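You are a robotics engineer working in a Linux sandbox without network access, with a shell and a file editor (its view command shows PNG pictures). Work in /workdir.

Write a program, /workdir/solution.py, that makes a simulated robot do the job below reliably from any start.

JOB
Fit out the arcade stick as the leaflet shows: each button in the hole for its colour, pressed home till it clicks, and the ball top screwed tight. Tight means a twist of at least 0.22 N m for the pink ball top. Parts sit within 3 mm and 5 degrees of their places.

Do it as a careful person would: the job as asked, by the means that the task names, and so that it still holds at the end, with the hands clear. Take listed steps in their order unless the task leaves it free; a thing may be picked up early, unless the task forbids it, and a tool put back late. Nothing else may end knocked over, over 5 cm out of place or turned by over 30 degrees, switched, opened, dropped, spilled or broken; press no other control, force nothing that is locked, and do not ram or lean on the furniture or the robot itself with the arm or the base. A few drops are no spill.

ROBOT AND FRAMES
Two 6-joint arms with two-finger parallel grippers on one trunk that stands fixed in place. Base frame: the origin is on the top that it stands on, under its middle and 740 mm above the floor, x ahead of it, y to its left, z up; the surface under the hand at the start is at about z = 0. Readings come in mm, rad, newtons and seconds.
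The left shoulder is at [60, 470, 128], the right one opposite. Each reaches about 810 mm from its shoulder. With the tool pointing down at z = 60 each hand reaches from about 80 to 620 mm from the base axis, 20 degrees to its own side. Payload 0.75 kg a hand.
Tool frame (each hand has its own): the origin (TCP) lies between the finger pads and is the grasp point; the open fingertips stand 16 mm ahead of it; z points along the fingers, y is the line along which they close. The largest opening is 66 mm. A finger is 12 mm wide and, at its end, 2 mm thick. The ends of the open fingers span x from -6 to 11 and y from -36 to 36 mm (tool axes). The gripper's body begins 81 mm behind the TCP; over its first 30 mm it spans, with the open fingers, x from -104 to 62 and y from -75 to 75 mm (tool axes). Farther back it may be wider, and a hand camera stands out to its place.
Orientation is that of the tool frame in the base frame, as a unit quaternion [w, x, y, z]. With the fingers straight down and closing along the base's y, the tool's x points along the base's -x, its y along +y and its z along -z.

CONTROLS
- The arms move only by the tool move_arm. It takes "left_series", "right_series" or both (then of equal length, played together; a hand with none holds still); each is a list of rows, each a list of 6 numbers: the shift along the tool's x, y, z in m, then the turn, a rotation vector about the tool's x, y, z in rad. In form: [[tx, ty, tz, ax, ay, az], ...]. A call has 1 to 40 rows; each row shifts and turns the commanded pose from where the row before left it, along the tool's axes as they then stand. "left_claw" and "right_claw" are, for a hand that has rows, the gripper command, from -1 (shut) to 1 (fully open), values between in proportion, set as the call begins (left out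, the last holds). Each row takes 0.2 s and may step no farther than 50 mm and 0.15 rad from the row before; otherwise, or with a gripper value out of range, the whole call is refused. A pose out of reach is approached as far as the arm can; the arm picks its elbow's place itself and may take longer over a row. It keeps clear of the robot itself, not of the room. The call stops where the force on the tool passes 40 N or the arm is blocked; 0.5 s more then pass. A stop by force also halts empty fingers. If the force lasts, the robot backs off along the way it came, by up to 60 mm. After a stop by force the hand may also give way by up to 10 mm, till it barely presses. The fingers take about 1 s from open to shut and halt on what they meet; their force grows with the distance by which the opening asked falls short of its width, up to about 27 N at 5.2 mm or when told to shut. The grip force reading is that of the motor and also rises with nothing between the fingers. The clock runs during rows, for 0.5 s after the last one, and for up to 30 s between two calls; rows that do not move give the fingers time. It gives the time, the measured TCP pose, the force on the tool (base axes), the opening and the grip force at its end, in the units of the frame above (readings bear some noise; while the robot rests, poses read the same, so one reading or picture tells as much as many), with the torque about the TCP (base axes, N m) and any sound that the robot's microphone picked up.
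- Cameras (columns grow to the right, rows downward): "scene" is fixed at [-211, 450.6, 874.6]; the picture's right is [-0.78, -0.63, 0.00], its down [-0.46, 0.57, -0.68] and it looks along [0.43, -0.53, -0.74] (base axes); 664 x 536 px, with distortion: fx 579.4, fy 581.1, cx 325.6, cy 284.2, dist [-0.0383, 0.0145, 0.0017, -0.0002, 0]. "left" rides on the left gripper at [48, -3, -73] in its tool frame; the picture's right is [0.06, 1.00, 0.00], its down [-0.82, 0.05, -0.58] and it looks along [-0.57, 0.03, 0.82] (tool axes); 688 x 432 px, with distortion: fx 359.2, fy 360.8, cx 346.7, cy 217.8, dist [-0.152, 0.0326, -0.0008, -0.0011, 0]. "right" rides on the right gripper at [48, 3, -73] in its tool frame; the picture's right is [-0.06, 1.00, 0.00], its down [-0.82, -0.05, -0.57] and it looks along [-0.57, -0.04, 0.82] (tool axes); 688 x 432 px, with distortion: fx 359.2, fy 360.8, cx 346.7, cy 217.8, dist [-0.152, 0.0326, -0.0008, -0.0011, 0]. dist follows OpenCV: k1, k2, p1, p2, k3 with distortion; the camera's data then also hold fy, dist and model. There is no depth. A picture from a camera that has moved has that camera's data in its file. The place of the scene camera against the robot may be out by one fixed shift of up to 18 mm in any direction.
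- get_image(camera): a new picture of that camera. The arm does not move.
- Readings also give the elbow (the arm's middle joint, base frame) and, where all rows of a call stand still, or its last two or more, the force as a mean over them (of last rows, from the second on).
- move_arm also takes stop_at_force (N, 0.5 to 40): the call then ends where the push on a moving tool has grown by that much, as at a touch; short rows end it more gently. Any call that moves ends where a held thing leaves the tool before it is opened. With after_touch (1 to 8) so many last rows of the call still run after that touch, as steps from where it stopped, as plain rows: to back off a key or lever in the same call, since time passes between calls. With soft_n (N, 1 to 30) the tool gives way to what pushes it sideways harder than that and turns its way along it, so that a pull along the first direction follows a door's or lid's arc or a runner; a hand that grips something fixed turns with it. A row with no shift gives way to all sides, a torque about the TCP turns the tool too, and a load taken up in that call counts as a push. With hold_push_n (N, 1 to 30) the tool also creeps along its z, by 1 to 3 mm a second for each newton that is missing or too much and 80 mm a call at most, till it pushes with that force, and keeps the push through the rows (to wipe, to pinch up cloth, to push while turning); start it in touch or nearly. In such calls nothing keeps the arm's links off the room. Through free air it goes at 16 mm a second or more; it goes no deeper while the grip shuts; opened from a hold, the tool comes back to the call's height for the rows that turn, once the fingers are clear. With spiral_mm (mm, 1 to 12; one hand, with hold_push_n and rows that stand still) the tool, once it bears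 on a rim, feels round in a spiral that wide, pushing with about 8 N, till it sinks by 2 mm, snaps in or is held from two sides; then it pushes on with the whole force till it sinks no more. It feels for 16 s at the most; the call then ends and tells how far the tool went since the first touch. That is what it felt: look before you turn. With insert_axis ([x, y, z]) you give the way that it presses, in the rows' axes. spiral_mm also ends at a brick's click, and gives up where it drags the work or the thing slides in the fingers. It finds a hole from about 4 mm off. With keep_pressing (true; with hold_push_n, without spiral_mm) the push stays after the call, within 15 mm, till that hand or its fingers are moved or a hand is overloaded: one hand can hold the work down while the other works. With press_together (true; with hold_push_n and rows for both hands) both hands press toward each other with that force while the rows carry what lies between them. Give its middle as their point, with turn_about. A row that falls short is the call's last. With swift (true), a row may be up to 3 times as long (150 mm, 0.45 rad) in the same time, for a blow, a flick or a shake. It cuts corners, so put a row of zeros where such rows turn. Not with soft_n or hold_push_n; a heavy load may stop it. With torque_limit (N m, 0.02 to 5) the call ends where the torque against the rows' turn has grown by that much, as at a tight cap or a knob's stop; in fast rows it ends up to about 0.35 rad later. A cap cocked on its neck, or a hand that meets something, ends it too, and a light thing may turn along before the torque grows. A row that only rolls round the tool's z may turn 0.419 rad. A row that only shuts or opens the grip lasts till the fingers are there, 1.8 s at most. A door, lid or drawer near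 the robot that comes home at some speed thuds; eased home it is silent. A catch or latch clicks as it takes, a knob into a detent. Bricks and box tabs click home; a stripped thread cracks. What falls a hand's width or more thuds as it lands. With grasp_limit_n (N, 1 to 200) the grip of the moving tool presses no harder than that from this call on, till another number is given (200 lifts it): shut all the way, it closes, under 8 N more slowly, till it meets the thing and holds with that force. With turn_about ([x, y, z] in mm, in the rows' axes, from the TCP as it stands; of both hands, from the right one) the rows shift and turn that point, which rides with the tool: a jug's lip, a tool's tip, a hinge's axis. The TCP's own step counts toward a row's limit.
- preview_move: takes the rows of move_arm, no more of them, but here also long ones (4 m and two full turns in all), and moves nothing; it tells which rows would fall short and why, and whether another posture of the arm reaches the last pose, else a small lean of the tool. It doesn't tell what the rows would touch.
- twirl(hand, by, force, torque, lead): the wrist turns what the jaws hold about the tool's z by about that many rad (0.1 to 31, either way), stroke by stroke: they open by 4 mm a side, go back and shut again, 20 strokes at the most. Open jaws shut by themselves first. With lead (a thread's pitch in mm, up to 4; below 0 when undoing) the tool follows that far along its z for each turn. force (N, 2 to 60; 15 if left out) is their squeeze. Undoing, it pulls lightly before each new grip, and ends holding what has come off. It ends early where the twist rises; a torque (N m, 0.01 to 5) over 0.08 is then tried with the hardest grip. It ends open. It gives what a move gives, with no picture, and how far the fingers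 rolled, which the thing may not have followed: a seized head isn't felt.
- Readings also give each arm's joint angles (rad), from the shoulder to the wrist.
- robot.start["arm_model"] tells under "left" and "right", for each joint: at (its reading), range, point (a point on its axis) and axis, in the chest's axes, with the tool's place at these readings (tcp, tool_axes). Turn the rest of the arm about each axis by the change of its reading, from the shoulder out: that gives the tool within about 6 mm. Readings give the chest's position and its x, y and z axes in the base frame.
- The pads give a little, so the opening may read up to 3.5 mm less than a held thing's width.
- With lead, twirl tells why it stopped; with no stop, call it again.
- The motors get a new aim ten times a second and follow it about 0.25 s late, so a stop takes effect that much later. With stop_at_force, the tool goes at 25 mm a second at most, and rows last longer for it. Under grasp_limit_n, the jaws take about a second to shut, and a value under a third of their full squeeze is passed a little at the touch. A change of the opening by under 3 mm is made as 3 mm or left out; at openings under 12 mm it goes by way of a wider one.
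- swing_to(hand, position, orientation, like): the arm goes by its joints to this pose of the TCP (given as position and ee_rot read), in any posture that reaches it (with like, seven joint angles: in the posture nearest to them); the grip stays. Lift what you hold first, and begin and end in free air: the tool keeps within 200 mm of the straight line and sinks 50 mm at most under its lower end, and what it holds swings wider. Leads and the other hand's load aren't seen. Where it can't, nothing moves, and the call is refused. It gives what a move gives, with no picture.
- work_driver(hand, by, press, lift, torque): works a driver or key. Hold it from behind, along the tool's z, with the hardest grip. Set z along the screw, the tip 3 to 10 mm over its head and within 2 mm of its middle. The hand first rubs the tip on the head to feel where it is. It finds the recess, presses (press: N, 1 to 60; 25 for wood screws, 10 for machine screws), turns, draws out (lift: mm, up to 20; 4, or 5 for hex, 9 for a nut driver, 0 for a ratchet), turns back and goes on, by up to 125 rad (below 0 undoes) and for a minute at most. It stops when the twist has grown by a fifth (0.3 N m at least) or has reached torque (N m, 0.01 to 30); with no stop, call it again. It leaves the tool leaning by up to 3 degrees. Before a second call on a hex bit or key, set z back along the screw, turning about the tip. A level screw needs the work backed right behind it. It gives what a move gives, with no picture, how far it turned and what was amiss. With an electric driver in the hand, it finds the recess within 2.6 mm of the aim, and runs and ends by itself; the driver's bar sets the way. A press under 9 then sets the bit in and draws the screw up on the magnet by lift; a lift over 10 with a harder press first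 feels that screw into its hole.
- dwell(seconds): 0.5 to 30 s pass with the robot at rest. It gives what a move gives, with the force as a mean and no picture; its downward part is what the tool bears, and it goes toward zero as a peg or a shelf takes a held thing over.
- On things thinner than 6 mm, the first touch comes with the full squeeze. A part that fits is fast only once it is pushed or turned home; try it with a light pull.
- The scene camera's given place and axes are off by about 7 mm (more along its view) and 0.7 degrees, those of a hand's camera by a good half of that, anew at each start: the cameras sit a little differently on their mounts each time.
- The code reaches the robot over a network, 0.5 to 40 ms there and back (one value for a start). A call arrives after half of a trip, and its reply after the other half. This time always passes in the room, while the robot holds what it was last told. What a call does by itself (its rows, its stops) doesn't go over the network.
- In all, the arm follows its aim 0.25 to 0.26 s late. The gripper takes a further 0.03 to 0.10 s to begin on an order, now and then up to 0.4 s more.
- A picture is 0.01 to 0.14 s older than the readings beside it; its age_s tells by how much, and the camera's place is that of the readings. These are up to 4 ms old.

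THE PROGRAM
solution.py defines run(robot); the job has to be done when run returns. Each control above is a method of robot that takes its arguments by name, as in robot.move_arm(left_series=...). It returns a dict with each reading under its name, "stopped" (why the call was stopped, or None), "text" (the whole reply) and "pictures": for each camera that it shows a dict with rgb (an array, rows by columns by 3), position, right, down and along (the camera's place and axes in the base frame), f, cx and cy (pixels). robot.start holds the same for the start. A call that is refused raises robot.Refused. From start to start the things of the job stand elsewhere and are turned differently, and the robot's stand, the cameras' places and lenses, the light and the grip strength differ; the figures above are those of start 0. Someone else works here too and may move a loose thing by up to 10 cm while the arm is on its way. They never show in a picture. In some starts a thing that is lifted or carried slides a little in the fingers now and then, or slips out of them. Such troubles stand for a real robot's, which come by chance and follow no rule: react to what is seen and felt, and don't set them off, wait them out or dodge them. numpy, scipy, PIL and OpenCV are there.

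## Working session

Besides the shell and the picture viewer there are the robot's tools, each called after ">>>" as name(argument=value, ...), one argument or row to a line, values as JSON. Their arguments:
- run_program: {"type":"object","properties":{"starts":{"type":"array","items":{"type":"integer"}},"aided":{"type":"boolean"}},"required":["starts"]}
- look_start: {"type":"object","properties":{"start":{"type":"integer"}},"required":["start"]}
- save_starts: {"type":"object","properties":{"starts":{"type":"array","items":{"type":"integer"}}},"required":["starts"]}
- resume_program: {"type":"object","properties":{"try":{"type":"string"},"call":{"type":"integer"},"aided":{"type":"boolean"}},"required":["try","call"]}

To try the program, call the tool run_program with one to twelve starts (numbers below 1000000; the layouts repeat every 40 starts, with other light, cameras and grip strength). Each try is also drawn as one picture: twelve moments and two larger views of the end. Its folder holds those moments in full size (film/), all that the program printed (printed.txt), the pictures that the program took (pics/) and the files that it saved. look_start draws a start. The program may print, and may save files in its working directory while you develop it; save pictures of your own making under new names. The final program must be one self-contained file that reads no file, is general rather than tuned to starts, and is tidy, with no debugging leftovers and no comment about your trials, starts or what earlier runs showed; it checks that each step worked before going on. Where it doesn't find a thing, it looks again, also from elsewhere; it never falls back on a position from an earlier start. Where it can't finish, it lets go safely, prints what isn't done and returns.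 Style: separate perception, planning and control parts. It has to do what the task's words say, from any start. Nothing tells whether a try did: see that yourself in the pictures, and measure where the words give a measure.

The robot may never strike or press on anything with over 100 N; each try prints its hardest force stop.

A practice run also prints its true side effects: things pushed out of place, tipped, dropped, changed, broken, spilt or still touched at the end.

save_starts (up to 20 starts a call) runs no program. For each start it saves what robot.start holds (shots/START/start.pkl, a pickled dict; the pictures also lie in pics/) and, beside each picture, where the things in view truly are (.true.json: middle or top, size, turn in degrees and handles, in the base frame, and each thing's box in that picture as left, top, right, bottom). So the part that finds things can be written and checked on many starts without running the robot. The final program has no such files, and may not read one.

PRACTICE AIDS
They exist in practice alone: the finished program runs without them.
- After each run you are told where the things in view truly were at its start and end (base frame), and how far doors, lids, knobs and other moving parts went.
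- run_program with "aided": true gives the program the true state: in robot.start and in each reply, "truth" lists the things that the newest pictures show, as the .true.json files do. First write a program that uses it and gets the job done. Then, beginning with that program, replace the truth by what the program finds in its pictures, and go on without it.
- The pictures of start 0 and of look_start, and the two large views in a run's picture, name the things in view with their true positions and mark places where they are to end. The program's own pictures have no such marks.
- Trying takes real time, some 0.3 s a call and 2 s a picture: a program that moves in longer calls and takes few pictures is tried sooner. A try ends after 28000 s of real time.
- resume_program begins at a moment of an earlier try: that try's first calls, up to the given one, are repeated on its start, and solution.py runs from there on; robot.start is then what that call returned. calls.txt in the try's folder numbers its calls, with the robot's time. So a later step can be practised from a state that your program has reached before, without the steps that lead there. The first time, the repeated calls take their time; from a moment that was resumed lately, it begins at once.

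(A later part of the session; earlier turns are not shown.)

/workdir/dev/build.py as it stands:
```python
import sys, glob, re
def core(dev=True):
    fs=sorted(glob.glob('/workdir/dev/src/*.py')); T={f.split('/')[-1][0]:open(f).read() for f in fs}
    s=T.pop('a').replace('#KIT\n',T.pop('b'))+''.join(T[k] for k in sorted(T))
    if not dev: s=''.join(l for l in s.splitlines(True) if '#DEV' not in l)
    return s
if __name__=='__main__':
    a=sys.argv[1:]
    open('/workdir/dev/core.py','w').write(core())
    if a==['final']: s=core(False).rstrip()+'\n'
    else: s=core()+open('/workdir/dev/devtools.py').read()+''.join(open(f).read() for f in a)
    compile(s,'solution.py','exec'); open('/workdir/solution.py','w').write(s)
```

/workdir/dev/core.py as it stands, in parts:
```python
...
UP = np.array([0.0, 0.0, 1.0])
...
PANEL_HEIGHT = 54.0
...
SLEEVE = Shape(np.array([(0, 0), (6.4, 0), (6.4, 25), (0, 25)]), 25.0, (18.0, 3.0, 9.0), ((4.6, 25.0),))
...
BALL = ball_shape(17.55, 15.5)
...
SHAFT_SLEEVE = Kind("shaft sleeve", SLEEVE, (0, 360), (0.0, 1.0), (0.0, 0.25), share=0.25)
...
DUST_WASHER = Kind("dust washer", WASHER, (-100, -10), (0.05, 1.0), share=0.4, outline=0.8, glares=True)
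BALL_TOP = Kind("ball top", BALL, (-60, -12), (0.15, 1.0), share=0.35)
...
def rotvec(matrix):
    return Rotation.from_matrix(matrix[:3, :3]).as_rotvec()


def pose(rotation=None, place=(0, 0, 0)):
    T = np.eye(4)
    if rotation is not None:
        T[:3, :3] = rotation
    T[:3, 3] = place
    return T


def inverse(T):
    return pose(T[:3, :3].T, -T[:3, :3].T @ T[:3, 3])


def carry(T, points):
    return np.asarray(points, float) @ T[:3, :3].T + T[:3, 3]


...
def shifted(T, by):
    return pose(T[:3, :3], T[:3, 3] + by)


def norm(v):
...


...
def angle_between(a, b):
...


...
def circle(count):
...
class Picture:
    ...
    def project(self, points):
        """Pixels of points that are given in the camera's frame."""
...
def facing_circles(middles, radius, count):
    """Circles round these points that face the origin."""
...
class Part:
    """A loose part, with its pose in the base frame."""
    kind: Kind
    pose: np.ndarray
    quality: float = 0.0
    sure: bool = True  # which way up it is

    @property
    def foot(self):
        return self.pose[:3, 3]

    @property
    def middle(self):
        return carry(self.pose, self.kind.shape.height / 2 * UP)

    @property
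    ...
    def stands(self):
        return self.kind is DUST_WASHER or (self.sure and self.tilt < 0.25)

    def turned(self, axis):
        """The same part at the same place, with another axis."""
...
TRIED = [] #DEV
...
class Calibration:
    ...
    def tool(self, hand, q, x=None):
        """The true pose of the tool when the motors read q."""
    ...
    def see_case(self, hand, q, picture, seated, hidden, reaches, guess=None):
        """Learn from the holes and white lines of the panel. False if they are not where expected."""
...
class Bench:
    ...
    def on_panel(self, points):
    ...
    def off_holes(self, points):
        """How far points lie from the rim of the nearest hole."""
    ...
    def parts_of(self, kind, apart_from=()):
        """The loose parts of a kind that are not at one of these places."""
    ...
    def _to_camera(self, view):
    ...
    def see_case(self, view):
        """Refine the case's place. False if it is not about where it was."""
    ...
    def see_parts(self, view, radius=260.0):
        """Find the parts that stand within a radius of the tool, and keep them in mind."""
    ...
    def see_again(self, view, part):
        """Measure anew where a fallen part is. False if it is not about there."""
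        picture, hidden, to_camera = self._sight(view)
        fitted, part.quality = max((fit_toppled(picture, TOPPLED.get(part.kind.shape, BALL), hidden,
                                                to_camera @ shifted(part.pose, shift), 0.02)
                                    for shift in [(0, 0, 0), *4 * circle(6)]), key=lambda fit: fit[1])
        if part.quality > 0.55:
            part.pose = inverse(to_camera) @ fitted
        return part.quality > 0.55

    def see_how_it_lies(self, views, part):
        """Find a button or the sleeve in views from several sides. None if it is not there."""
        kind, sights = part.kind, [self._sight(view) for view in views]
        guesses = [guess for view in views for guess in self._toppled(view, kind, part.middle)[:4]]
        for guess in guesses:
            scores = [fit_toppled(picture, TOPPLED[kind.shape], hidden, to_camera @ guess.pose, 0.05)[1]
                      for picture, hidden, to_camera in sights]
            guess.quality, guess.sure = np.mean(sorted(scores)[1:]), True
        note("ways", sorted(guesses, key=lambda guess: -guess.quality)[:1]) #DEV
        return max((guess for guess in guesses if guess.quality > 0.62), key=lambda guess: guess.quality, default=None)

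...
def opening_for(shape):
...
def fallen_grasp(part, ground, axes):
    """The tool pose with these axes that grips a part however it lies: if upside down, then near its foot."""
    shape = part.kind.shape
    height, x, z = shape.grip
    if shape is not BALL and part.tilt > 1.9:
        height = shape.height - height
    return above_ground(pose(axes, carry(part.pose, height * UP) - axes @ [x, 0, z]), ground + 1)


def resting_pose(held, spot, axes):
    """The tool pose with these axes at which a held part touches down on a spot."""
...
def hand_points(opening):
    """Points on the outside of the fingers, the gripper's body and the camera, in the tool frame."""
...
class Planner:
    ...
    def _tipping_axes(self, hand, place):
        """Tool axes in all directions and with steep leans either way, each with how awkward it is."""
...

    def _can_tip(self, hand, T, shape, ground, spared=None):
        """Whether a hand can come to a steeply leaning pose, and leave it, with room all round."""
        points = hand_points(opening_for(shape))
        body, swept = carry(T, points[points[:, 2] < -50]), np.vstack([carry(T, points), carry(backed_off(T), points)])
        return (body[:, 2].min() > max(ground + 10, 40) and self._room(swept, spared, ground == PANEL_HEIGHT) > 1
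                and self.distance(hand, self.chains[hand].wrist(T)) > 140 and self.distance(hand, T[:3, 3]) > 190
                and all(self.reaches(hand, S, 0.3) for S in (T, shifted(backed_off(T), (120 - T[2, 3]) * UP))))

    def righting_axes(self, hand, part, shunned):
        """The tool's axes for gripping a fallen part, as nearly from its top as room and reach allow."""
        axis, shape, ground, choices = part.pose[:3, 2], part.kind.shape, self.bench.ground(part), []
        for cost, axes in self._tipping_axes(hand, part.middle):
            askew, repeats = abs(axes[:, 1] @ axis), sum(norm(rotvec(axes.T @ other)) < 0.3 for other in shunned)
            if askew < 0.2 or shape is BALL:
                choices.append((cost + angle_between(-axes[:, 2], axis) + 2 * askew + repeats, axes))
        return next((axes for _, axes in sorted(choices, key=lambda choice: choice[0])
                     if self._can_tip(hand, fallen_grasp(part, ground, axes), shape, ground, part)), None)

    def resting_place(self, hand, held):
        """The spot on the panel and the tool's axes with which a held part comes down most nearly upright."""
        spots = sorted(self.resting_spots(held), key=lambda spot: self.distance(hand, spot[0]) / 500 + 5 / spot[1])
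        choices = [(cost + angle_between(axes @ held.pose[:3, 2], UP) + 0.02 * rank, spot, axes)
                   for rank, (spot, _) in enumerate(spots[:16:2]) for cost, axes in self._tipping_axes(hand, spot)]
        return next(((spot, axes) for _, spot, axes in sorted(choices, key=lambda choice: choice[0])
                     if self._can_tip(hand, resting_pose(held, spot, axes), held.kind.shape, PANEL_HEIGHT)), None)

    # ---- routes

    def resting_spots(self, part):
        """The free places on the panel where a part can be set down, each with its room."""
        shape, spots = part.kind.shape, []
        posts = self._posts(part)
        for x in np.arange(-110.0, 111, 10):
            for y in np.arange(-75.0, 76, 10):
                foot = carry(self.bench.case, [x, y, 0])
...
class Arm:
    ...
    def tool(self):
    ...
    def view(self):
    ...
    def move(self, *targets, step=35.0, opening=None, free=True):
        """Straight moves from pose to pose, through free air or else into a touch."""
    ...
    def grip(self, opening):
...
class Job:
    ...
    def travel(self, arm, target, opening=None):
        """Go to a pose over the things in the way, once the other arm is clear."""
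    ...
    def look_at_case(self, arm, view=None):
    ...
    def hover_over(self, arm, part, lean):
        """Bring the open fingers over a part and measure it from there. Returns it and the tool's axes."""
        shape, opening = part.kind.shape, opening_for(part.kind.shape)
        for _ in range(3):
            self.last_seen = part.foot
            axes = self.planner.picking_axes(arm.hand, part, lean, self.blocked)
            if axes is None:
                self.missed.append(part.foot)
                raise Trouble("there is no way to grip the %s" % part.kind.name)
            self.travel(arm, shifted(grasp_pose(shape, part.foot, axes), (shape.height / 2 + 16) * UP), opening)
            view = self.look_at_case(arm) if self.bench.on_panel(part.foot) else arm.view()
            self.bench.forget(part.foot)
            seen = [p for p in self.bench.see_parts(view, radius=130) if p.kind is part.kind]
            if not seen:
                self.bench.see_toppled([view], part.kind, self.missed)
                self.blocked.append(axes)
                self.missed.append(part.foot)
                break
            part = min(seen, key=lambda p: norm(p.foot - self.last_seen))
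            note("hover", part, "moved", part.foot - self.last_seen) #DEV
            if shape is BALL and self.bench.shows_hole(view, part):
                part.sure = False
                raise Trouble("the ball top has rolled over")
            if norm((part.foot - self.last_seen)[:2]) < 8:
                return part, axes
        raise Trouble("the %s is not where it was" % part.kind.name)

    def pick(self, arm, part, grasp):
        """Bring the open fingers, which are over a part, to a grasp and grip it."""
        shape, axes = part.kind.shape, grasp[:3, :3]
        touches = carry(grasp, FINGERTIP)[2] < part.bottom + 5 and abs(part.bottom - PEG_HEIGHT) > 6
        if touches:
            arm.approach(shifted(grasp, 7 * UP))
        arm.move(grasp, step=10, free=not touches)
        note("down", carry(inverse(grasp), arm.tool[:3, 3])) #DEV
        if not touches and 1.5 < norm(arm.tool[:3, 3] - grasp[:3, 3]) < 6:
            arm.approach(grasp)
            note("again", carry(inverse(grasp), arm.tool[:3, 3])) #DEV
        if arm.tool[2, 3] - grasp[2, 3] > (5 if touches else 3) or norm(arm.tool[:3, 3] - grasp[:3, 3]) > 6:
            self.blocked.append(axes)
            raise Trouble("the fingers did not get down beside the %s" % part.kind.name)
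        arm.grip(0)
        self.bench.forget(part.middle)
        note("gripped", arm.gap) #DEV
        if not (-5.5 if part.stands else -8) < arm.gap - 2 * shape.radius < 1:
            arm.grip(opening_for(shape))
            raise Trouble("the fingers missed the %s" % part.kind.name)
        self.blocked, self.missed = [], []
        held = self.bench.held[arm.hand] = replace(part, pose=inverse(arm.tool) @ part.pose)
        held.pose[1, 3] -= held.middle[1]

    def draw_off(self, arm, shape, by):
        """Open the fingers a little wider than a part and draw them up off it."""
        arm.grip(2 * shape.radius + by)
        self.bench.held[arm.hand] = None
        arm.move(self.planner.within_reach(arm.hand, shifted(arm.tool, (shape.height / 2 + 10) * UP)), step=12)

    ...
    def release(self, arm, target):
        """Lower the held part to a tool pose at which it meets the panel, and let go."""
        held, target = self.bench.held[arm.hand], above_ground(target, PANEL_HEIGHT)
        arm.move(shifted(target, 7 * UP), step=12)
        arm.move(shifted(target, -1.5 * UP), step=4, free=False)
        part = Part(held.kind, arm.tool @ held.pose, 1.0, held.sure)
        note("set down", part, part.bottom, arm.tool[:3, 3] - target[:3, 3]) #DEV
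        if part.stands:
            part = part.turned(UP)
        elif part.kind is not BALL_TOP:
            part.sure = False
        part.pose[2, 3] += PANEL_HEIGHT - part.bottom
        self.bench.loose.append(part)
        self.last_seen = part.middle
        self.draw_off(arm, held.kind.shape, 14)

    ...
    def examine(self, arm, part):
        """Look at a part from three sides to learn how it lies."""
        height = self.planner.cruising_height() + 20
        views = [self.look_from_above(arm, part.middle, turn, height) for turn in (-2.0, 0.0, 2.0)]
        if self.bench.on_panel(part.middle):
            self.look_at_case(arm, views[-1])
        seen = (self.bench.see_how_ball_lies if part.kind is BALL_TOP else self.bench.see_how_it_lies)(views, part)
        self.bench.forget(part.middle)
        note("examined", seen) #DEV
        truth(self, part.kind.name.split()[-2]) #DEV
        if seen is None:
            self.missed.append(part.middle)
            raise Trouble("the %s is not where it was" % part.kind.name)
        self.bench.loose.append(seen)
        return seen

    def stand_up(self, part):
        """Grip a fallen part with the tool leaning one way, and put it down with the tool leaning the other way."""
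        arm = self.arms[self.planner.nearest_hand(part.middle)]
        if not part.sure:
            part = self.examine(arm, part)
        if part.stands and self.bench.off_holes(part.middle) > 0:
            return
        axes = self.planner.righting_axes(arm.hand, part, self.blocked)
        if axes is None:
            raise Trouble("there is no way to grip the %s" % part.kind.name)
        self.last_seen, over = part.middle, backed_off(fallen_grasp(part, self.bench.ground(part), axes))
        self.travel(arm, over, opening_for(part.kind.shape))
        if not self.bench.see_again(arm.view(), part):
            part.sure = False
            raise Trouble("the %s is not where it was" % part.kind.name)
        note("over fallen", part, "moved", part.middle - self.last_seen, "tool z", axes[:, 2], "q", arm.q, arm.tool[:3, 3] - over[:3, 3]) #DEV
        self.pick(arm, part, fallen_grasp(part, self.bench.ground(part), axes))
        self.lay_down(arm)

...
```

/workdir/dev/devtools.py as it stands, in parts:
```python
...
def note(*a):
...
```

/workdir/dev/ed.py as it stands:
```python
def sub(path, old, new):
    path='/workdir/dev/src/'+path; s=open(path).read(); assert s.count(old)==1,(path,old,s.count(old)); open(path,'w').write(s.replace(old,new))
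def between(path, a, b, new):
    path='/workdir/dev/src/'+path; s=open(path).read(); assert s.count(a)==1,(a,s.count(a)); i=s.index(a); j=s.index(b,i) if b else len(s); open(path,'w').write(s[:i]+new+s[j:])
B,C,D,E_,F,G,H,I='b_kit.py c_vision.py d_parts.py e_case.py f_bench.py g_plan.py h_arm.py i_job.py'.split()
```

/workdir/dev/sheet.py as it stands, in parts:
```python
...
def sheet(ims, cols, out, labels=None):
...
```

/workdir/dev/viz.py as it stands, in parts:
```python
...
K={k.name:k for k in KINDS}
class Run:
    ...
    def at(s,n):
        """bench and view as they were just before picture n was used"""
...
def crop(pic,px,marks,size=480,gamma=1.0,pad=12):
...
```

```bash
cd /workdir && cat > dev/rs.sh <<'E'
#!/bin/bash
# righting summary
grep -vE "^\s*$|survey|\] cal |\] case |truth (white button tray|teal)|\] down|\] again|holes \[|\] ways|\] hover .*button|over fallen|to lay down" $1/printed.txt | sed -E 's/np.float[0-9]+//g; s/ in case \[[^]]*\] \[[^]]*\]//; s/ +/ /g; s/arcade //; s/ yaw .*//' | cut -c1-${2:-130} | uniq
E
chmod +x dev/rs.sh; dev/rs.sh runs/036_start6; echo; dev/rs.sh runs/036_start10
```

```text
[22 53s] hover ball top [347.9 326.6 1.4] q1.00 moved [ 1.25 -2.86 -1.82]
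[25 59s] gripped 33.1
[27 65s] === DROPPED ball top
 truth pink ball top [424.0, 321.0, 21.0] tilt 91
[32 73s] toppled? []
[34 80s] hover ball top [408.5 292.9 1.6] q0.94 moved [ 0.4 -1.28 -1.25]
[40 98s] examined ball top [418.8 282.5 23.8] q0.99 FALLEN 106 axis [-0.65 0.7 -0.29]
 truth pink ball top [404.0, 293.0, 20.0] tilt 108
[45 110s] gripped 32.7
[50 123s] set down ball top [190.5 -29.5 59.2] q1.00 FALLEN 37 axis [0.55 0.26 0.8 ] 54.0085979524277 [ 0.89 -0.62 -0.02]
 truth pink ball top [192.0, -22.0, 72.0] tilt 38
[58 142s] gripped 33.1
[62 151s] set down ball top [ 219.8 -143. 55.6] q1.00 55.166193311114085 [ 0.49 -0.09 1.18]
 truth pink ball top [226.0, -147.0, 70.0] tilt 0
[67 157s] hover ball top [ 225.8 -144.6 54.1] q0.98 moved [ 6.89 -1.18 0.08]
[67 157s] === RESULT ball top None
 truth pink ball top [226.0, -147.0, 70.0] tilt 0
[72 167s] gripped 31.9
[74 174s] === DROPPED red button
 truth red button [332.0, 24.0, 66.0] tilt 111
 truth red button [220.0, -362.0, 18.0] tilt 0
[79 182s] toppled? [red button [331.5 19.9 83.3] q0.73 FALLEN? 167 axis [ 0.07 0.2 -0.98]]
[86 214s] examined red button [334.5 40.5 71.4] q0.89 FALLEN 111 axis [-0.13 -0.92 -0.36]
 truth red button [332.0, 24.0, 66.0] tilt 111
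 truth red button [220.0, -362.0, 18.0] tilt 0
[92 237s] gripped 27.9
[97 254s] set down red button [185.4 -27.4 64.8] q1.00 FALLEN 60 axis [0.83 0.26 0.49] 52.708446514049754 [-0.63 0.39 -1.27]
 truth red button [201.0, -21.0, 70.0] tilt 84
 truth red button [220.0, -362.0, 18.0] tilt 0
[107 280s] examined red button [188. -22.1 68.1] q0.87 FALLEN 82 axis [0.95 0.29 0.13]
 truth red button [201.0, -21.0, 70.0] tilt 84
 truth red button [220.0, -362.0, 18.0] tilt 0
[112 306s] gripped 31.5
[116 315s] set down red button [186.9 -29.8 57. ] q1.00 53.85849611793022 [ 0.48 0.26 -0.23]
 truth red button [184.0, -35.0, 68.0] tilt 0
 truth red button [220.0, -362.0, 18.0] tilt 0
[121 322s] === RESULT red button None
 truth red button [184.0, -35.0, 68.0] tilt 0
[125 332s] hover shaft sleeve [351.3 177.1 4.4] q1.00 moved [-1.77 0.32 3.92]
[127 335s] gripped 12.0
[129 341s] << heard: thud
[129 341s] === DROPPED shaft sleeve
 truth shaft sleeve [299.0, 56.0, 6.0] tilt 90
[134 349s] toppled? [shaft sleeve [297.7 69.1 6.8] q0.64 FALLEN? 75 axis [ 0.06 -0.96 0.26]]
[140 377s] examined shaft sleeve [301.9 46.1 5.5] q0.64 FALLEN 83 axis [-0.15 0.98 0.12]
 truth shaft sleeve [299.0, 56.0, 6.0] tilt 90
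[145 407s] gripped 11.6
[149 417s] set down shaft sleeve [237.5 -6.7 56.6] q1.00 FALLEN 30 axis [0.44 0.27 0.86] 53.34150846710987 [-0.09 -0.68 -0.67]
 truth shaft sleeve [248.0, -4.0, 60.0] tilt 90
[159 442s] examined shaft sleeve [234.1 -8.1 57.2] q0.82 FALLEN 92 axis [ 0.9 0.43 -0.04]
 truth shaft sleeve [248.0, -4.0, 60.0] tilt 90
[165 464s] gripped 11.2
[169 474s] set down shaft sleeve [ 325.4 -130.2 57.5] q1.00 FALLEN 33 axis [0.2 0.51 0.83] 54.010105822506695 [-0.28 1.32 0.01]
 truth shaft sleeve [328.0, -120.0, 60.0] tilt 90
[178 495s] examined shaft sleeve [ 331.2 -107.3 58.6] q0.73 FALLEN 87 axis [-0.28 -0.96 0.04]
 truth shaft sleeve [328.0, -120.0, 60.0] tilt 90
[184 517s] gripped 11.2
[188 526s] set down shaft sleeve [ 329.9 -126.5 59.5] q1.00 58.699715677134094 [-0.27 -0.57 4.66]
 truth shaft sleeve [330.0, -127.0, 67.0] tilt 180
[193 534s] hover shaft sleeve [ 329.4 -127.2 56.4] q0.92 moved [ 1.07 -0.7 2.39]
[193 534s] === RESULT shaft sleeve None
 truth shaft sleeve [330.0, -127.0, 67.0] tilt 180
[198 544s] gripped 25.8
[201 554s] === DROPPED small white button
 truth small white button [413.0, 203.0, 17.0] tilt 84
 truth small white button [243.0, 323.0, 18.0] tilt 0
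[206 562s] toppled? []
[208 581s] toppled? [small white button [428.5 180.6 14.6] q0.76 FALLEN? 82 axis [0.15 0.98 0.13]]
Trouble: the small white button is not where it was
[214 604s] examined small white button [428. 180.8 13.9] q0.76 FALLEN 80 axis [0.18 0.97 0.17]
 truth small white button [428.0, 193.0, 17.0] tilt 84
[220 625s] gripped 25.6
[224 638s] set down small white button [245.4 -0.5 55.6] q1.00 53.089315195828874 [-0.12 0.3 -0.95]
 truth small white button [244.0, 0.0, 68.0] tilt 0
 truth small white button [236.0, 324.0, 18.0] tilt 0
[230 649s] === RESULT small white button None
 truth small white button [244.0, 0.0, 68.0] tilt 0
 truth small white button [236.0, 324.0, 18.0] tilt 0
 .

[22 51s] trouble list index out of range
[26 60s] gripped 32.2
[28 67s] === DROPPED green button
 truth green button [322.0, -169.0, 70.0] tilt 84
 truth green button [300.0, -380.0, 18.0] tilt 0
[33 76s] toppled? [green button [ 334.7 -161.8 67.7] q0.80 FALLEN? 80 axis [-0.72 -0.68 0.16]]
[39 103s] examined green button [ 332.9 -159.6 69.7] q0.80 FALLEN 85 axis [-0.72 -0.69 0.09]
 truth green button [322.0, -169.0, 70.0] tilt 84
 truth green button [300.0, -380.0, 18.0] tilt 0
Trouble: there is no way to grip the green button
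[40 103s] === RESULT green button there is no way to grip the green button
 truth green button [322.0, -169.0, 70.0] tilt 84
 truth green button [300.0, -380.0, 18.0] tilt 0
[41 103s] trouble list index out of range
[43 122s] hover ball top [345.5 222. 5.6] q1.00 moved [ 2.13 -2.99 -0.74]
[46 128s] gripped 33.5
[49 141s] === DROPPED ball top
 truth pink ball top [285.0, -94.0, 72.0] tilt 60
[54 149s] toppled? []
[57 162s] hover ball top [286.8 -97.6 55.7] q1.00 moved [-0.83 -1.97 -0.47]
[63 180s] examined ball top [286.3 -98.5 89.4] q0.96 FALLEN? 179 axis [ 0. -0. -1.]
 truth pink ball top [286.0, -96.0, 72.0] tilt 56
[69 195s] gripped 33.4
[73 205s] set down ball top [ 279.3 -218.8 73.5] q1.00 FALLEN? 100 axis [-0.64 -0.75 -0.18] 53.14918493230175 [ 1.29 0.21 -0.85]
 truth pink ball top [268.0, -227.0, 70.0] tilt 108
[82 225s] examined ball top [ 268.6 -248.7 75.7] q0.99 FALLEN 108 axis [-0.1 0.95 -0.31]
 truth pink ball top [268.0, -227.0, 70.0] tilt 108
[87 236s] gripped 33.4
[91 247s] set down ball top [ 258.9 -235.4 57.8] q1.00 FALLEN 28 axis [0.43 0.18 0.88] 53.886791158514605 [-0.66 -0.74 -0.13]
 truth pink ball top [260.0, -234.0, 70.0] tilt 0
[98 259s] gripped 33.1
[102 266s] set down ball top [ 266.9 -231.4 55.4] q1.00 55.11919293372951 [-0.57 0.45 1.11]
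 truth pink ball top [250.0, -246.0, 70.0] tilt 108
[107 270s] hover ball top [ 249.6 -248.5 54.7] q0.85 moved [-16.75 -16.95 0.74]
[109 275s] hover ball top [ 249.7 -248.4 54.7] q0.94 moved [ 0.15 0.08 -0.02]
[109 275s] === RESULT ball top None
 truth pink ball top [250.0, -246.0, 70.0] tilt 108
 .
```

```bash
cd /workdir && dev/rs.sh runs/036_start3 110 | grep -v "truth .*tilt 0$" | head -90; grep -hE "over fallen|to lay down" runs/036_start6/printed.txt | sed -E 's/ +/ /g; s/\] q[0-9.]+ FALLEN/]/' | cut -c1-230
```

```text
[22 54s] hover ball top [327. 311.3 3.8] q1.00 moved [-0.67 0.31 0.54]
[25 60s] gripped 33.0
[28 68s] === DROPPED ball top
 truth pink ball top [278.0, -51.0, 63.0] tilt 50
[33 77s] toppled? []
[80 175s] toppled? []
[80 175s] === RESULT ball top no ball top is to be seen
 truth pink ball top [278.0, -51.0, 63.0] tilt 50
[86 186s] gripped 31.8
[88 193s] === DROPPED red button
 truth red button [218.0, -49.0, 68.0] tilt 180
[93 200s] toppled? [red button [214.9 -50.2 84.5] q0.89 FALLEN? 179 axis [ 0.01 -0. -1. ]]
[99 228s] examined red button [213.1 -48.9 82.8] q0.89 FALLEN 179 axis [ 0. -0.01 -1. ]
 truth red button [218.0, -49.0, 68.0] tilt 180
[104 254s] gripped 28.1
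[108 266s] set down red button [349. -37.3 73.9] q1.00 FALLEN 99 axis [-0.83 0.53 -0.17] 53.75022165114926 [ 1
 truth red button [343.0, -37.0, 70.0] tilt 84
[117 283s] examined red button [350.9 -45.1 67.9] q0.81 FALLEN 84 axis [-0.85 0.51 0.1 ]
 truth red button [343.0, -37.0, 70.0] tilt 84
[123 312s] gripped 31.9
[127 320s] set down red button [338.1 -30.4 55.1] q1.00 53.79694081570329 [ 0.72 -0.28 -0.13]
[132 328s] === RESULT red button None
[136 338s] hover shaft sleeve [318.5 162.5 5.1] q1.00 moved [ 4.45 -9.08 2.09]
[138 342s] hover shaft sleeve [318.5 162.5 5. ] q1.00 moved [-0.07 0. -0.1 ]
[140 346s] gripped 12.0
[142 350s] << heard: thud
[142 350s] === DROPPED shaft sleeve
 truth shaft sleeve [326.0, 203.0, 10.0] tilt 90
[147 358s] toppled? [shaft sleeve [325.9 217.7 1.7] q0.78 FALLEN? 89 axis [-0.07 -1. 0.01]]
[153 386s] examined shaft sleeve [322.5 217.4 5.7] q0.80 FALLEN 89 axis [-0.06 -1. 0.01]
 truth shaft sleeve [326.0, 203.0, 10.0] tilt 90
[159 404s] gripped 11.3
[163 414s] set down shaft sleeve [217.7 45.7 56.4] q1.00 FALLEN 23 axis [ 0.26 -0.3 0.92] 53.89688430917153 [-
 truth shaft sleeve [231.0, 37.0, 60.0] tilt 90
[172 434s] examined shaft sleeve [218.3 46.4 59.1] q0.78 FALLEN 92 axis [ 0.64 -0.77 -0.04]
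 truth shaft sleeve [231.0, 37.0, 60.0] tilt 90
[178 455s] gripped 11.3
[182 465s] set down shaft sleeve [222.6 45.7 58.6] q1.00 FALLEN 24 axis [-0.03 -0.41 0.91] 55.985946015009915 
 truth shaft sleeve [228.0, 32.0, 60.0] tilt 90
[191 484s] examined shaft sleeve [222.8 43.5 61.2] q0.69 FALLEN 90 axis [-0.01 -1. -0.02]
 truth shaft sleeve [228.0, 32.0, 60.0] tilt 90
[197 504s] gripped 11.3
[201 513s] set down shaft sleeve [230.8 39.9 55.5] q1.00 FALLEN 34 axis [-0.55 0.1 0.83] 51.87910433375556 [ 1
 truth shaft sleeve [221.0, 43.0, 60.0] tilt 90
[210 534s] examined shaft sleeve [204.8 44.5 59.5] q0.77 FALLEN 84 axis [ 0.97 -0.22 0.1 ]
 truth shaft sleeve [221.0, 43.0, 60.0] tilt 90
[217 560s] gripped 11.3
[221 572s] set down shaft sleeve [223.2 41. 58.6] q1.00 57.85736674885209 [-0.29 0.41 3.74]
 truth shaft sleeve [229.0, 41.0, 67.0] tilt 180
[226 578s] toppled? [shaft sleeve [227. 38. 41.7] q0.73 FALLEN? 5 axis [ 0.01 -0.1 0.99]]
Trouble: the shaft sleeve is not where it was
[232 600s] examined shaft sleeve [224.9 40.9 54.3] q0.77
 truth shaft sleeve [229.0, 41.0, 67.0] tilt 180
[237 616s] toppled? []
Trouble: the shaft sleeve is not where it was
[283 711s] toppled? [shaft sleeve [ 436.9 -229.4 2.7] q0.69 FALLEN? 84 axis [-1. 0.02 0.09]]
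[289 756s] examined None
 truth shaft sleeve [229.0, 41.0, 67.0] tilt 180
Trouble: the shaft sleeve is not where it was
[337 855s] toppled? [shaft sleeve [241.1 376.8 6.1] q0.62 FALLEN? 99 axis [ 0.97 -0.15 -0.17]]
[343 902s] examined None
 truth shaft sleeve [229.0, 41.0, 67.0] tilt 180
Trouble: the shaft sleeve is not where it was
[391 1000s] toppled? [shaft sleeve [339.6 381.7 22.9] q0.62 FALLEN? 102 axis [ 0.94 -0.26 -0.22]]
[397 1047s] examined None
 truth shaft sleeve [229.0, 41.0, 67.0] tilt 180
Trouble: the shaft sleeve is not where it was
[398 1047s] === RESULT shaft sleeve the shaft sleeve is not where it was
 truth shaft sleeve [229.0, 41.0, 67.0] tilt 180
[404 1065s] gripped 25.8
[405 1071s] SURPRISE [ 0. 0. -0. 0.03 -0. -0.03] 1.7926265709785807
[406 1072s] === DROPPED small white button
 truth small white button [267.0, 156.0, 17.0] tilt 84
[411 1079s] toppled? [small white button [252.6 148.7 13.6] q0.76 FALLEN? 79 axis [0.84 0.51 0.18]]
[417 1109s] examined small white button [250.9 148.4 16. ] q0.80 FALLEN 83 axis [0.86 0.5 0.11]
 truth small white button [267.0, 156.0, 17.0] tilt 84
[422 1126s] gripped 25.8
[426 1137s] set down small white button [329.2 34.2 55.9] q1.00 FALLEN 16 axis [ 0.06 -0.27 0.96] 52.858223138
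[435 1156s] examined small white button [328.8 38.7 54.5] q0.77
[439 1175s] === RESULT small white button None
 .
[43 106s] over fallen ball top [417.1 281.4 21.4] 107 axis [-0.65 0.7 -0.3 ] moved [-1.74 -1.22 -2.55] tool z [ 0.34 -0.36 -0.87] q [ 0.29 -0.02 2.32 0.7 0.43 -0.99] [-0.53 0.77 0.45]
[48 120s] to lay down [-16.46 -0.08 11.32] [ 0.98 0.01 -0.22] q 0.98 tool z [ 0.58 0.28 -0.77] q [ 1.51 0.78 0.86 -0.56 1.79 -1.17] (195, 195)
[56 139s] over fallen ball top [184.2 -25.1 58. ] 37 axis [0.55 0.26 0.8 ] moved [-6.32 4.37 -1.16] tool z [-0.46 -0.19 -0.87] q [1.09 0.76 0.91 0.37 1.87 0.75] [ 0.43 -0.01 -3.32]
[60 147s] to lay down [ 1.94 -0.46 21.08] [-0.13 0.04 -0.99] q 0.98 tool z [ 0.08 0.16 -0.98] q [ 1.11 -0.05 2.01 0.02 1.01 0. ] (211, 223)
[89 231s] over fallen red button [334.6 40.2 70.9] 110 axis [-0.12 -0.93 -0.36] moved [ 0.18 -0.3 -0.45] tool z [ 0.03 0.17 -0.98] q [ 1.03 0.72 0.86 -0.04 1.7 2.51] [1.55 1.39 2.65]
[95 250s] to lay down [-3.47 0.25 6.52] [ 0.98 -0.03 0.18] q 0.88 tool z [ 0.62 0.17 -0.77] q [ 1.54 0.68 1.06 -0.59 1.62 -1.22] (143, 143)
[110 302s] over fallen red button [188.8 -23. 67.5] 83 axis [0.95 0.29 0.12] moved [ 0.8 -0.96 -0.71] tool z [-0.49 -0.11 -0.87] q [1.05 0.76 0.9 0.42 1.83 0.88] [ 0.52 0.6 -1.32]
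[114 311s] to lay down [19.98 -1.26 23.67] [-0.8 0.05 -0.6 ] q 0.86 tool z [ 0.38 0.52 -0.77] q [ 1.41 0.04 2.01 -0.59 0.54 0.92] (354, 354)
[143 403s] over fallen shaft sleeve [302. 46.9 3.3] 82 axis [-0.2 0.97 0.14] moved [-0.5 0.63 -1.9 ] tool z [ 0.06 -0.34 -0.94] q [ 0.94 0.29 1.85 0.3 0.71 -0.54] [1.28 1.24 1.42]
[147 413s] to lay down [-16.13 0.01 18.13] [ 0.95 0. -0.32] q 1.00 tool z [ 0.55 0.33 -0.77] q [ 1.43 0.75 0.91 -0.57 1.78 -1.14] (317, 318)
[162 460s] over fallen shaft sleeve [235.7 -7.5 60.6] 85 axis [0.91 0.41 0.08] moved [1.68 0.39 4.96] tool z [-0.15 -0.08 -0.98] q [1.12 0.71 0.94 0.13 1.64 0.64] [-0.49 -0.3 -1.24]
[167 470s] to lay down [19.3 -0.04 15.02] [-0.96 -0.04 -0.28] q 0.79 tool z [ 0.2 0.61 -0.77] q [ 0.76 -0.02 2.1 0.68 0.52 -0.98] (319, 327)
[181 512s] over fallen shaft sleeve [ 330.7 -110.7 62.3] 88 axis [-0.3 -0.95 0.03] moved [-0.71 -3.35 3.54] tool z [ 0.19 0.61 -0.77] q [ 0.73 -0.02 2.23 0.89 0.44 -1.24] [-1.64 -0.18 1.08]
[186 523s] to lay down [-9.26 -0.19 22.96] [ 0.73 0.02 -0.68] q 0.89 tool z [-0.64 -0.02 -0.77] q [0.7 0.69 1.03 0.47 1.97 0.75] (236, 243)
[217 620s] over fallen small white button [428.1 181.6 14.3] 82 axis [0.16 0.98 0.14] moved [-0.15 0.88 -0.01] tool z [-0.06 -0.5 -0.87] q [0.33 0.35 1.8 0.7 0.97 1.49] [ 0.94 3.22 -0.73]
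[222 634s] to lay down [22.67 3.81 27.7 ] [-0.74 -0.18 -0.64] q 0.71 tool z [ 0.33 -0.55 -0.77] q [ 1.24 0.15 1.87 -0.26 0.48 0.52] (276, 277)
```

```bash
cd /workdir/dev && cat > fm.py <<'E'
from viz import *
import core
core.note=lambda *a:None
R=Run('036_start3'); ims=[];lab=[]
for n in (226,237):
    b,v=R.at(n); core.TRIED.clear(); b.see_case(v); print(n,b.see_parts(v,130),[(t[1].round(1),round(t[2],2),round(t[3],2),t[4]) for t in core.TRIED if 'sleeve' in t[0]])
    T=b._to_camera(v)@pose(None,[225,41,54]); ims.append(crop(v.picture,v.picture.project(carry(T,circle(8)*25+12*UP)),[],size=330)); lab.append(str(n))
# hover misses of the last batches
import re
for d in sorted(glob.glob('/workdir/runs/03[13]_*'))+sorted(glob.glob('/workdir/runs/029_*')):
    L=open(d+'/printed.txt').read().split('\n')
    if not any('button is not where' in l or 'sleeve is not where' in l or 'washer is not where' in l for l in L): continue
    R=Run(d.split('/')[-1])
    for i,l in enumerate(L):
        m=re.match(r'Trouble: the (.*) is not where it was',l)
        if m and m.group(1)!='case':
            n0=int(re.match(r'\[(\d+)',[x for x in L[:i] if x.startswith('[')][-1]).group(1)); n=min(k for k in R.views if k>n0)
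            b,v=R.at(n); tool=b.calibration.tool(v.hand,v.q)[:3,3]; p=min(b.parts_of(K[m.group(1)]),key=lambda p:norm((p.foot-tool)[:2]))
            px=v.picture.project(carry(b._to_camera(v),p.middle+circle(8)*40)); ims.append(crop(v.picture,px,[(v.picture.project(carry(b._to_camera(v),p.middle+8*UP+circle(16)*14)),(0,0,255))],size=330,pad=0)); lab.append('%s %d %s %.2f'%(d[-3:],n,m.group(1)[:9],0))
sheet(ims[:20],5,'a.png',lab[:20]); print(len(ims))
E
python3 fm.py | sed 's/np.float[0-9]*//g'
```

```text
226 [ball top [269.5 -42.7  53.2] q0.80] [(array([307.9, -59.7,  54.7]), (0.81), 0.34, False), (array([304.6, -82.4,  56.8]), (0.76), 0.4, False), (array([225.3,  40.2,  50.2]), (0.64), 0.67, True), (array([227.6, -85.7,  55.2]), (0.53), 0.48, True), (array([261.4, -86.5,  54.4]), (0.49), 0.4, True)]
237 [red button [337.6 -30.4  53.8] q0.94] [(array([261.7, -56.1,  58. ]), (0.48), 0.38, True)]
16
```

View /workdir/dev/a.png

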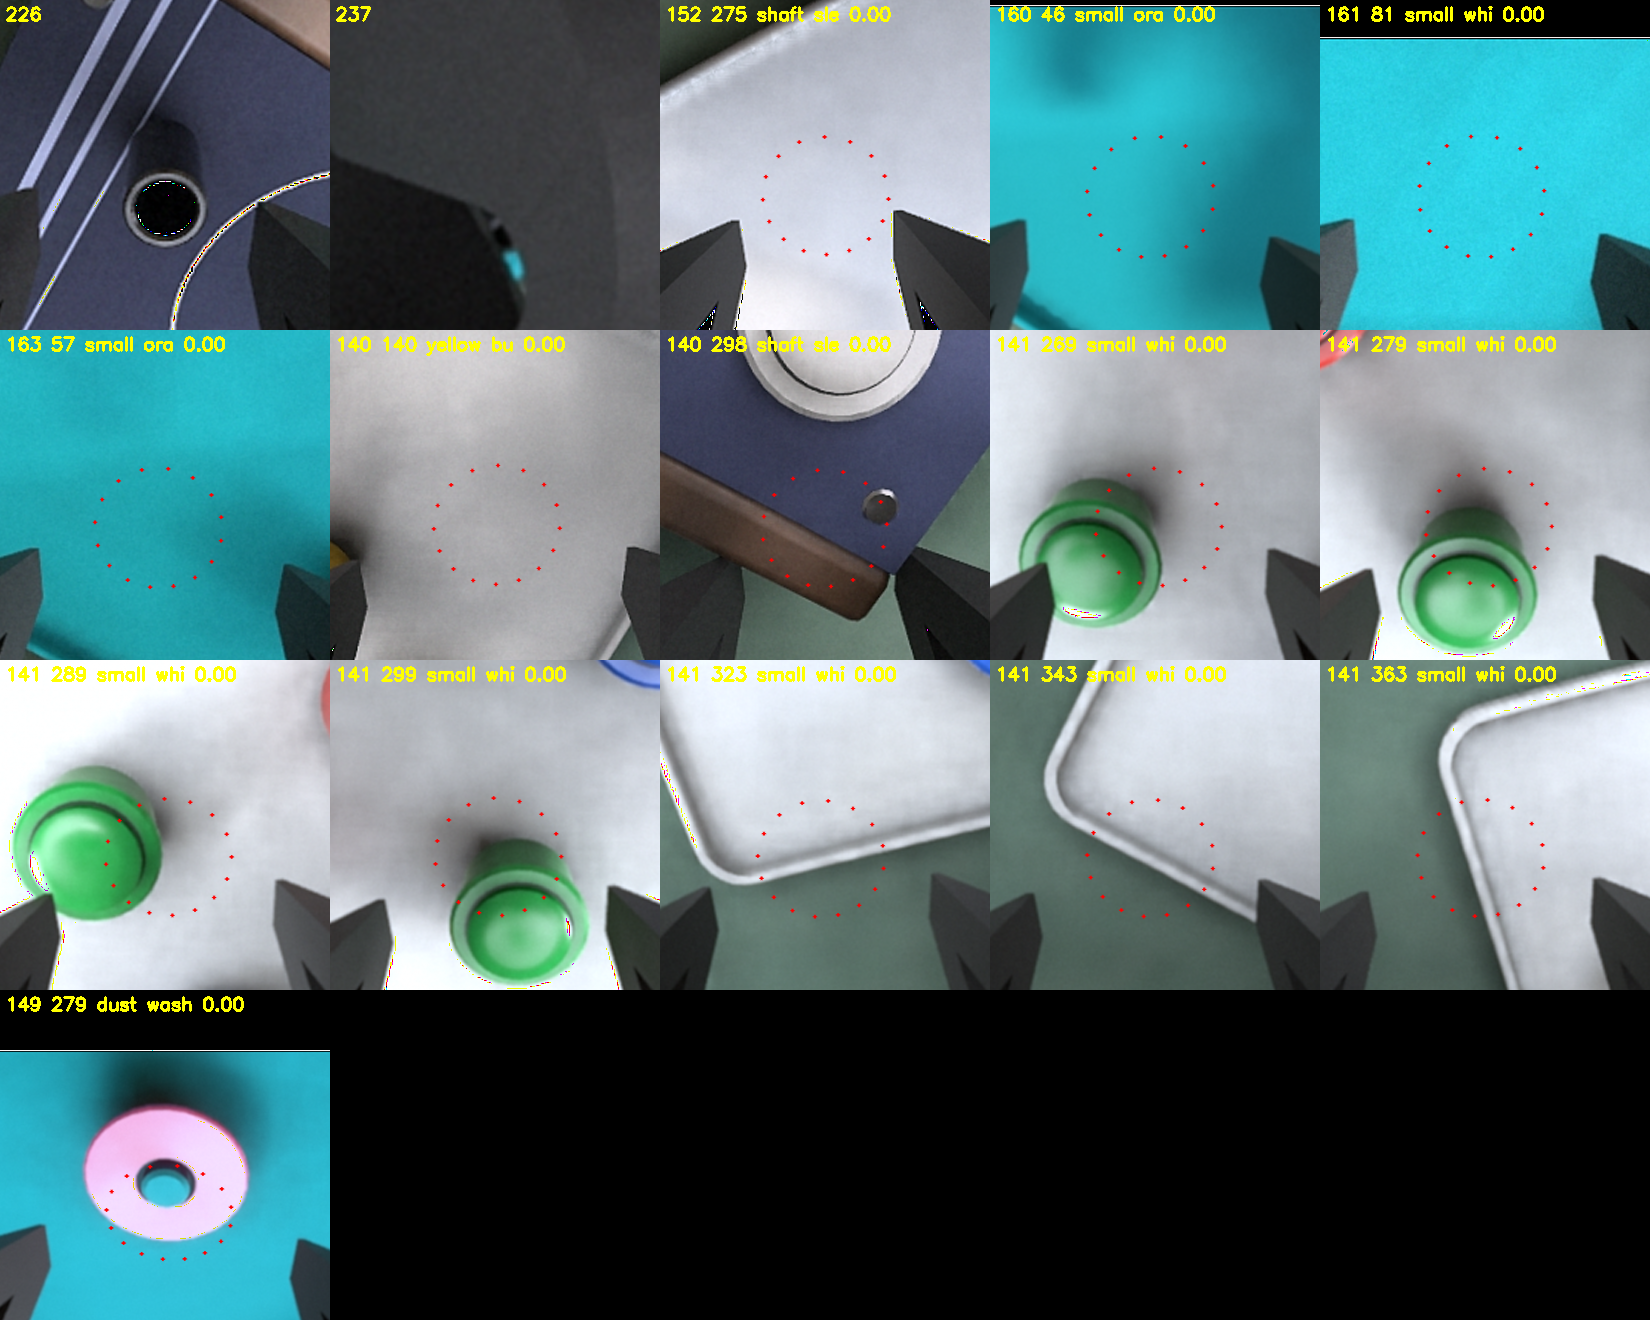

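```bash
cd /workdir/dev && cat > fn.py <<'E'
from viz import *
import core
core.note=lambda *a:None
ims=[];lab=[]
for name,n,c in (('036_start3',136,(318.5,162.5,17)),('036_start6',125,(351,177,17)),('036_start3',226,(225,41,67)),('036_start6',193,(329.4,-127,67)),('035_start9',118,(292,50,13)),('035_start5',107,(322,44,60)),('035_start12',114,(172,-200,6)),('035_start2',121,(281,115,6)),('035_start5',103,(322,44,60)),('035_start12',120,(172,-200,6))):
    b,v=Run(name).at(n)
    ims.append(crop(v.picture,v.picture.project(facing_circles(carry(b._to_camera(v),np.array([c])),17,8)[0]),[],size=330,gamma=0.6,pad=0)); lab.append('%s %d'%(name[9:],n))
sheet(ims,5,'a.png',lab)
E
python3 fn.py
```

```text
/workdir/dev/viz.py:29: RuntimeWarning: invalid value encountered in power
  im=(255*(im/255.)**gamma).astype(np.uint8)
/workdir/dev/viz.py:29: RuntimeWarning: invalid value encountered in cast
  im=(255*(im/255.)**gamma).astype(np.uint8)
```

View /workdir/dev/a.png

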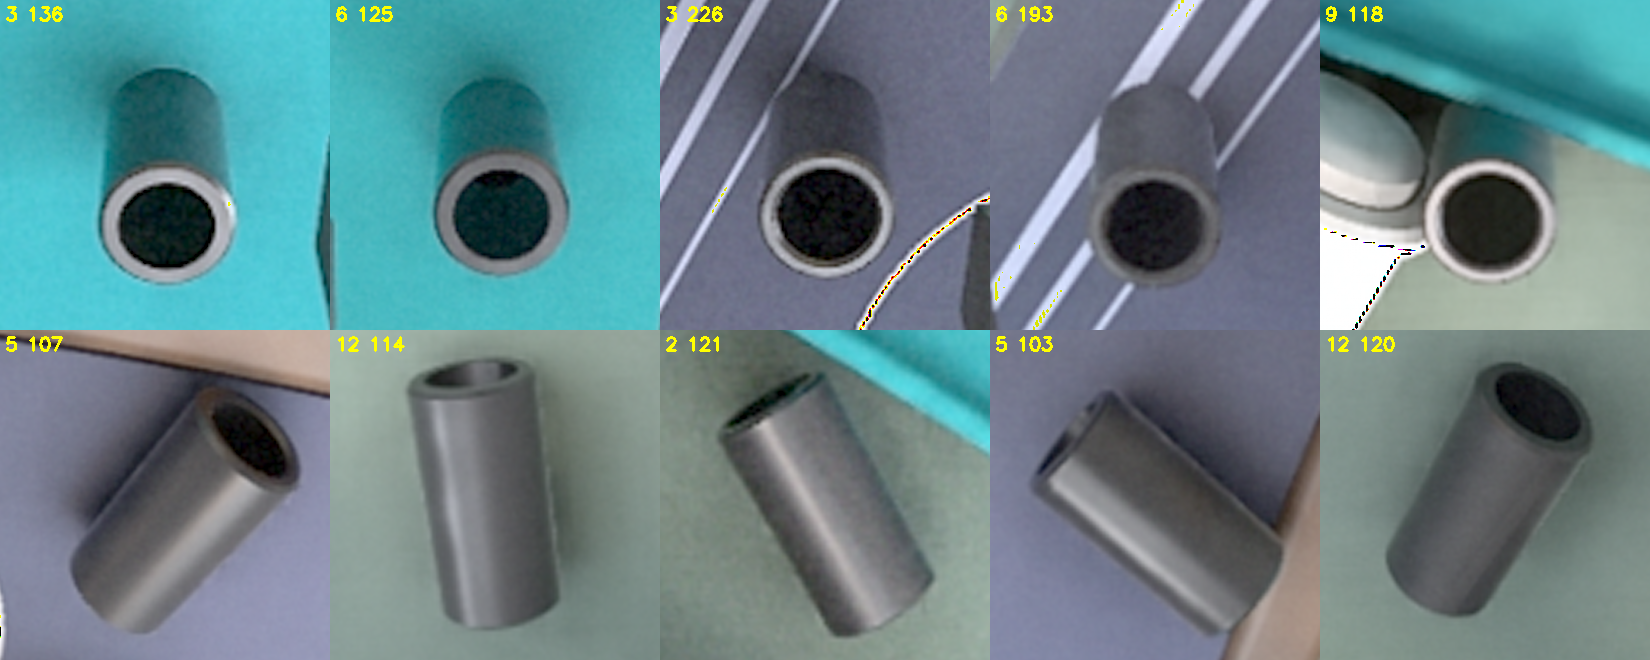

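```bash
cd /workdir/dev && python3 - <<'E'
from ed import *
sub(D,'''    sure: bool = True  # which way up it is
''','''    sure: bool = True  # which way up it is
    examined: bool = False  # from several sides
''')
sub(D,'''        return self.kind is DUST_WASHER or (self.sure and self.tilt < 0.25)
''','''        return self.kind is DUST_WASHER or (self.sure and self.tilt < (0.5 if self.kind is BALL_TOP else 0.25))

    def width(self, direction):
        """Its size in a direction that runs along it or across it."""
        return self.kind.shape.height if abs(self.pose[:3, 2] @ direction) > 0.9 else 2 * self.kind.shape.radius
''')
between(F,'        if part.quality > 0.55:\n            part.pose','    def see_how_it_lies','''        if part.quality < 0.55:
            return False
        part.pose = inverse(to_camera) @ fitted
        if self.on_panel(part.middle) and self.off_holes(part.middle) > part.kind.shape.radius:
            ray = part.middle - inverse(to_camera)[:3, 3]
            part.pose = shifted(part.pose, ray * np.clip(PANEL_HEIGHT - part.bottom, -6, 6) / ray[2])
        return True

''')
sub(F,'guess.quality, guess.sure = np.mean(sorted(scores)[1:]), True','guess.quality, guess.sure, guess.examined = np.mean(sorted(scores)[1:]), True, True')
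sub(F,'Measure anew where a fallen part is.','Measure anew where a part is, however it lies.')
sub(G,'''    if shape is not BALL and part.tilt > 1.9:
''','''    if shape is SLEEVE or part.width(axes[:, 1]) == shape.height:
        height = shape.height / 2
    elif shape is not BALL and part.tilt > 1.9:
''')
sub(G,'''    def _can_tip(self, hand, T, shape, ground, spared=None):''','''    def _can_tip(self, hand, T, opening, ground, spared=None):''')
sub(G,'''        points = hand_points(opening_for(shape))
        body,''','''        points = hand_points(opening)
        body,''')
between(G,'    def righting_axes(','    def resting_place(','''    def righting_axes(self, hand, part, shunned):
        """The tool's axes for gripping a fallen part, as nearly from its top as room and reach allow.

        Either end of the sleeve may be its top. Where nothing else will do, a part is gripped by its ends.
        """
        axis, shape, ground, choices = part.pose[:3, 2], part.kind.shape, self.bench.ground(part), []
        for cost, axes in self._tipping_axes(hand, part.middle):
            askew, repeats = abs(axes[:, 1] @ axis), sum(norm(rotvec(axes.T @ other)) < 0.3 for other in shunned)
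            off_top = min(angle_between(-axes[:, 2], top) for top in ((axis, -axis) if shape is SLEEVE else (axis,)))
            if askew < 0.2 or askew > 0.98 or shape is BALL:
                choices.append((cost + off_top + 2 * askew + repeats, axes))
        for _, axes in sorted(choices, key=lambda choice: choice[0]):
            if self._can_tip(hand, fallen_grasp(part, ground, axes), part.width(axes[:, 1]) + 16, ground, part):
                return axes
        return None

''')
between(G,'        return next(((spot, axes)','    # ---- routes','''        for _, spot, axes in sorted(choices, key=lambda choice: choice[0]):
            if self._can_tip(hand, resting_pose(held, spot, axes), held.width([0, 1, 0]) + 14, PANEL_HEIGHT):
                return spot, axes
        return None

''')
sub(I,'''            if not seen:
                self.bench.see_toppled''','''            if not seen and part.examined and self.bench.see_again(view, part):
                seen = [part]
                self.bench.loose.append(part)
            if not seen:
                self.bench.see_toppled''')
sub(I,'''        if not (-5.5 if part.stands else -8) < arm.gap - 2 * shape.radius < 1:
            arm.grip(opening_for(shape))''','''        if not (-5.5 if part.stands else -8) < arm.gap - width < 1:
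            arm.grip(width + 16)''')
sub(I,'''        shape, axes = part.kind.shape, grasp[:3, :3]
''','''        axes, width = grasp[:3, :3], part.width(grasp[:3, 1])
''')
sub(I,'arm.grip(2 * shape.radius + by)','arm.grip(max(arm.gap, 2 * shape.radius) + by)')
sub(I,'''        arm.move(shifted(target, 7 * UP), step=12)
        arm.move(shifted(target, -1.5 * UP), step=4, free=False)
''','''        upright = angle_between(target[:3, :3] @ held.pose[:3, 2], UP) < 0.25
        arm.move(shifted(target, 7 * UP), step=12)
        arm.move(shifted(target, -1.5 * upright * UP), step=4, free=False)
''')
sub(I,'''        self.bench.loose.append(seen)
''','''        self.bench.loose.append(seen)
        self.missed = [place for place in self.missed if norm((place - seen.middle)[:2]) > 15]
''')
sub(I,'if part.stands and self.bench.off_holes(part.middle) > 0:','if part.stands:')
sub(I,'''        self.travel(arm, over, opening_for(part.kind.shape))
        if not self.bench.see_again(arm.view(), part):
''','''        self.travel(arm, over, part.width(axes[:, 1]) + 16)
        if not self.bench.see_again(self.look_at_case(arm) if self.bench.on_panel(part.middle) else arm.view(), part):
''')
sub(I,'''        note("over fallen"''','''        if part.kind is SHAFT_SLEEVE and part.pose[:3, 2] @ axes[:, 2] > 0:
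            part = part.turned(-part.pose[:3, 2])
        note("over fallen"''')
E
grep -n "replace" lint.py; cat lint.py
```

```text
import ast,re,collections,sys
sys.path.insert(0,'/workdir/dev')
from build import core
s=core(False).rstrip()+'\n'
L=s.split('\n')
print(len(L),'lines; long:',[(i+1,len(l)) for i,l in enumerate(L) if len(l)>120])
t=ast.parse(s)
defs=[]
for n in ast.walk(t):
    if isinstance(n,(ast.FunctionDef,ast.ClassDef)): defs.append(n.name)
for n in t.body:
    if isinstance(n,ast.Assign):
        for a in n.targets:
            for m in ast.walk(a):
                if isinstance(m,ast.Name): defs.append(m.id)
words=collections.Counter(re.findall(r'[A-Za-z_]\w*',s))
print('unused',[d for d in defs if words[d]<2])
for f in ast.walk(t):
    if isinstance(f,ast.FunctionDef):
        st={n.id for n in ast.walk(f) if isinstance(n,ast.Name) and isinstance(n.ctx,ast.Store)}|{a.arg for a in f.args.args}
        ld={n.id for n in ast.walk(f) if isinstance(n,ast.Name) and isinstance(n.ctx,ast.Load)}
        u=st-ld-{'_','self'}
        if u: print(f.name,u)
for i,l in enumerate(L):
    if re.match(r'(def |class |@|# ====|# ----)',l) and not re.match(r'(@|# )',L[i-1]):
        k=0
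        while L[i-1-k]=='' : k+=1
        if k!=2: print('blank',i+1,k,l[:40])
import builtins
known=set(dir(builtins))|set(defs)|{'np','cv2','re','dataclass','cached_property','map_coordinates','Rotation','itertools'}
for f in ast.walk(t):
    if isinstance(f,ast.Name) and isinstance(f.ctx,ast.Store): known.add(f.id)
    if isinstance(f,ast.arg): known.add(f.arg)
    if isinstance(f,ast.ExceptHandler) and f.name: known.add(f.name)
print('unknown',{n.id for n in ast.walk(t) if isinstance(n,ast.Name)}-known)
```

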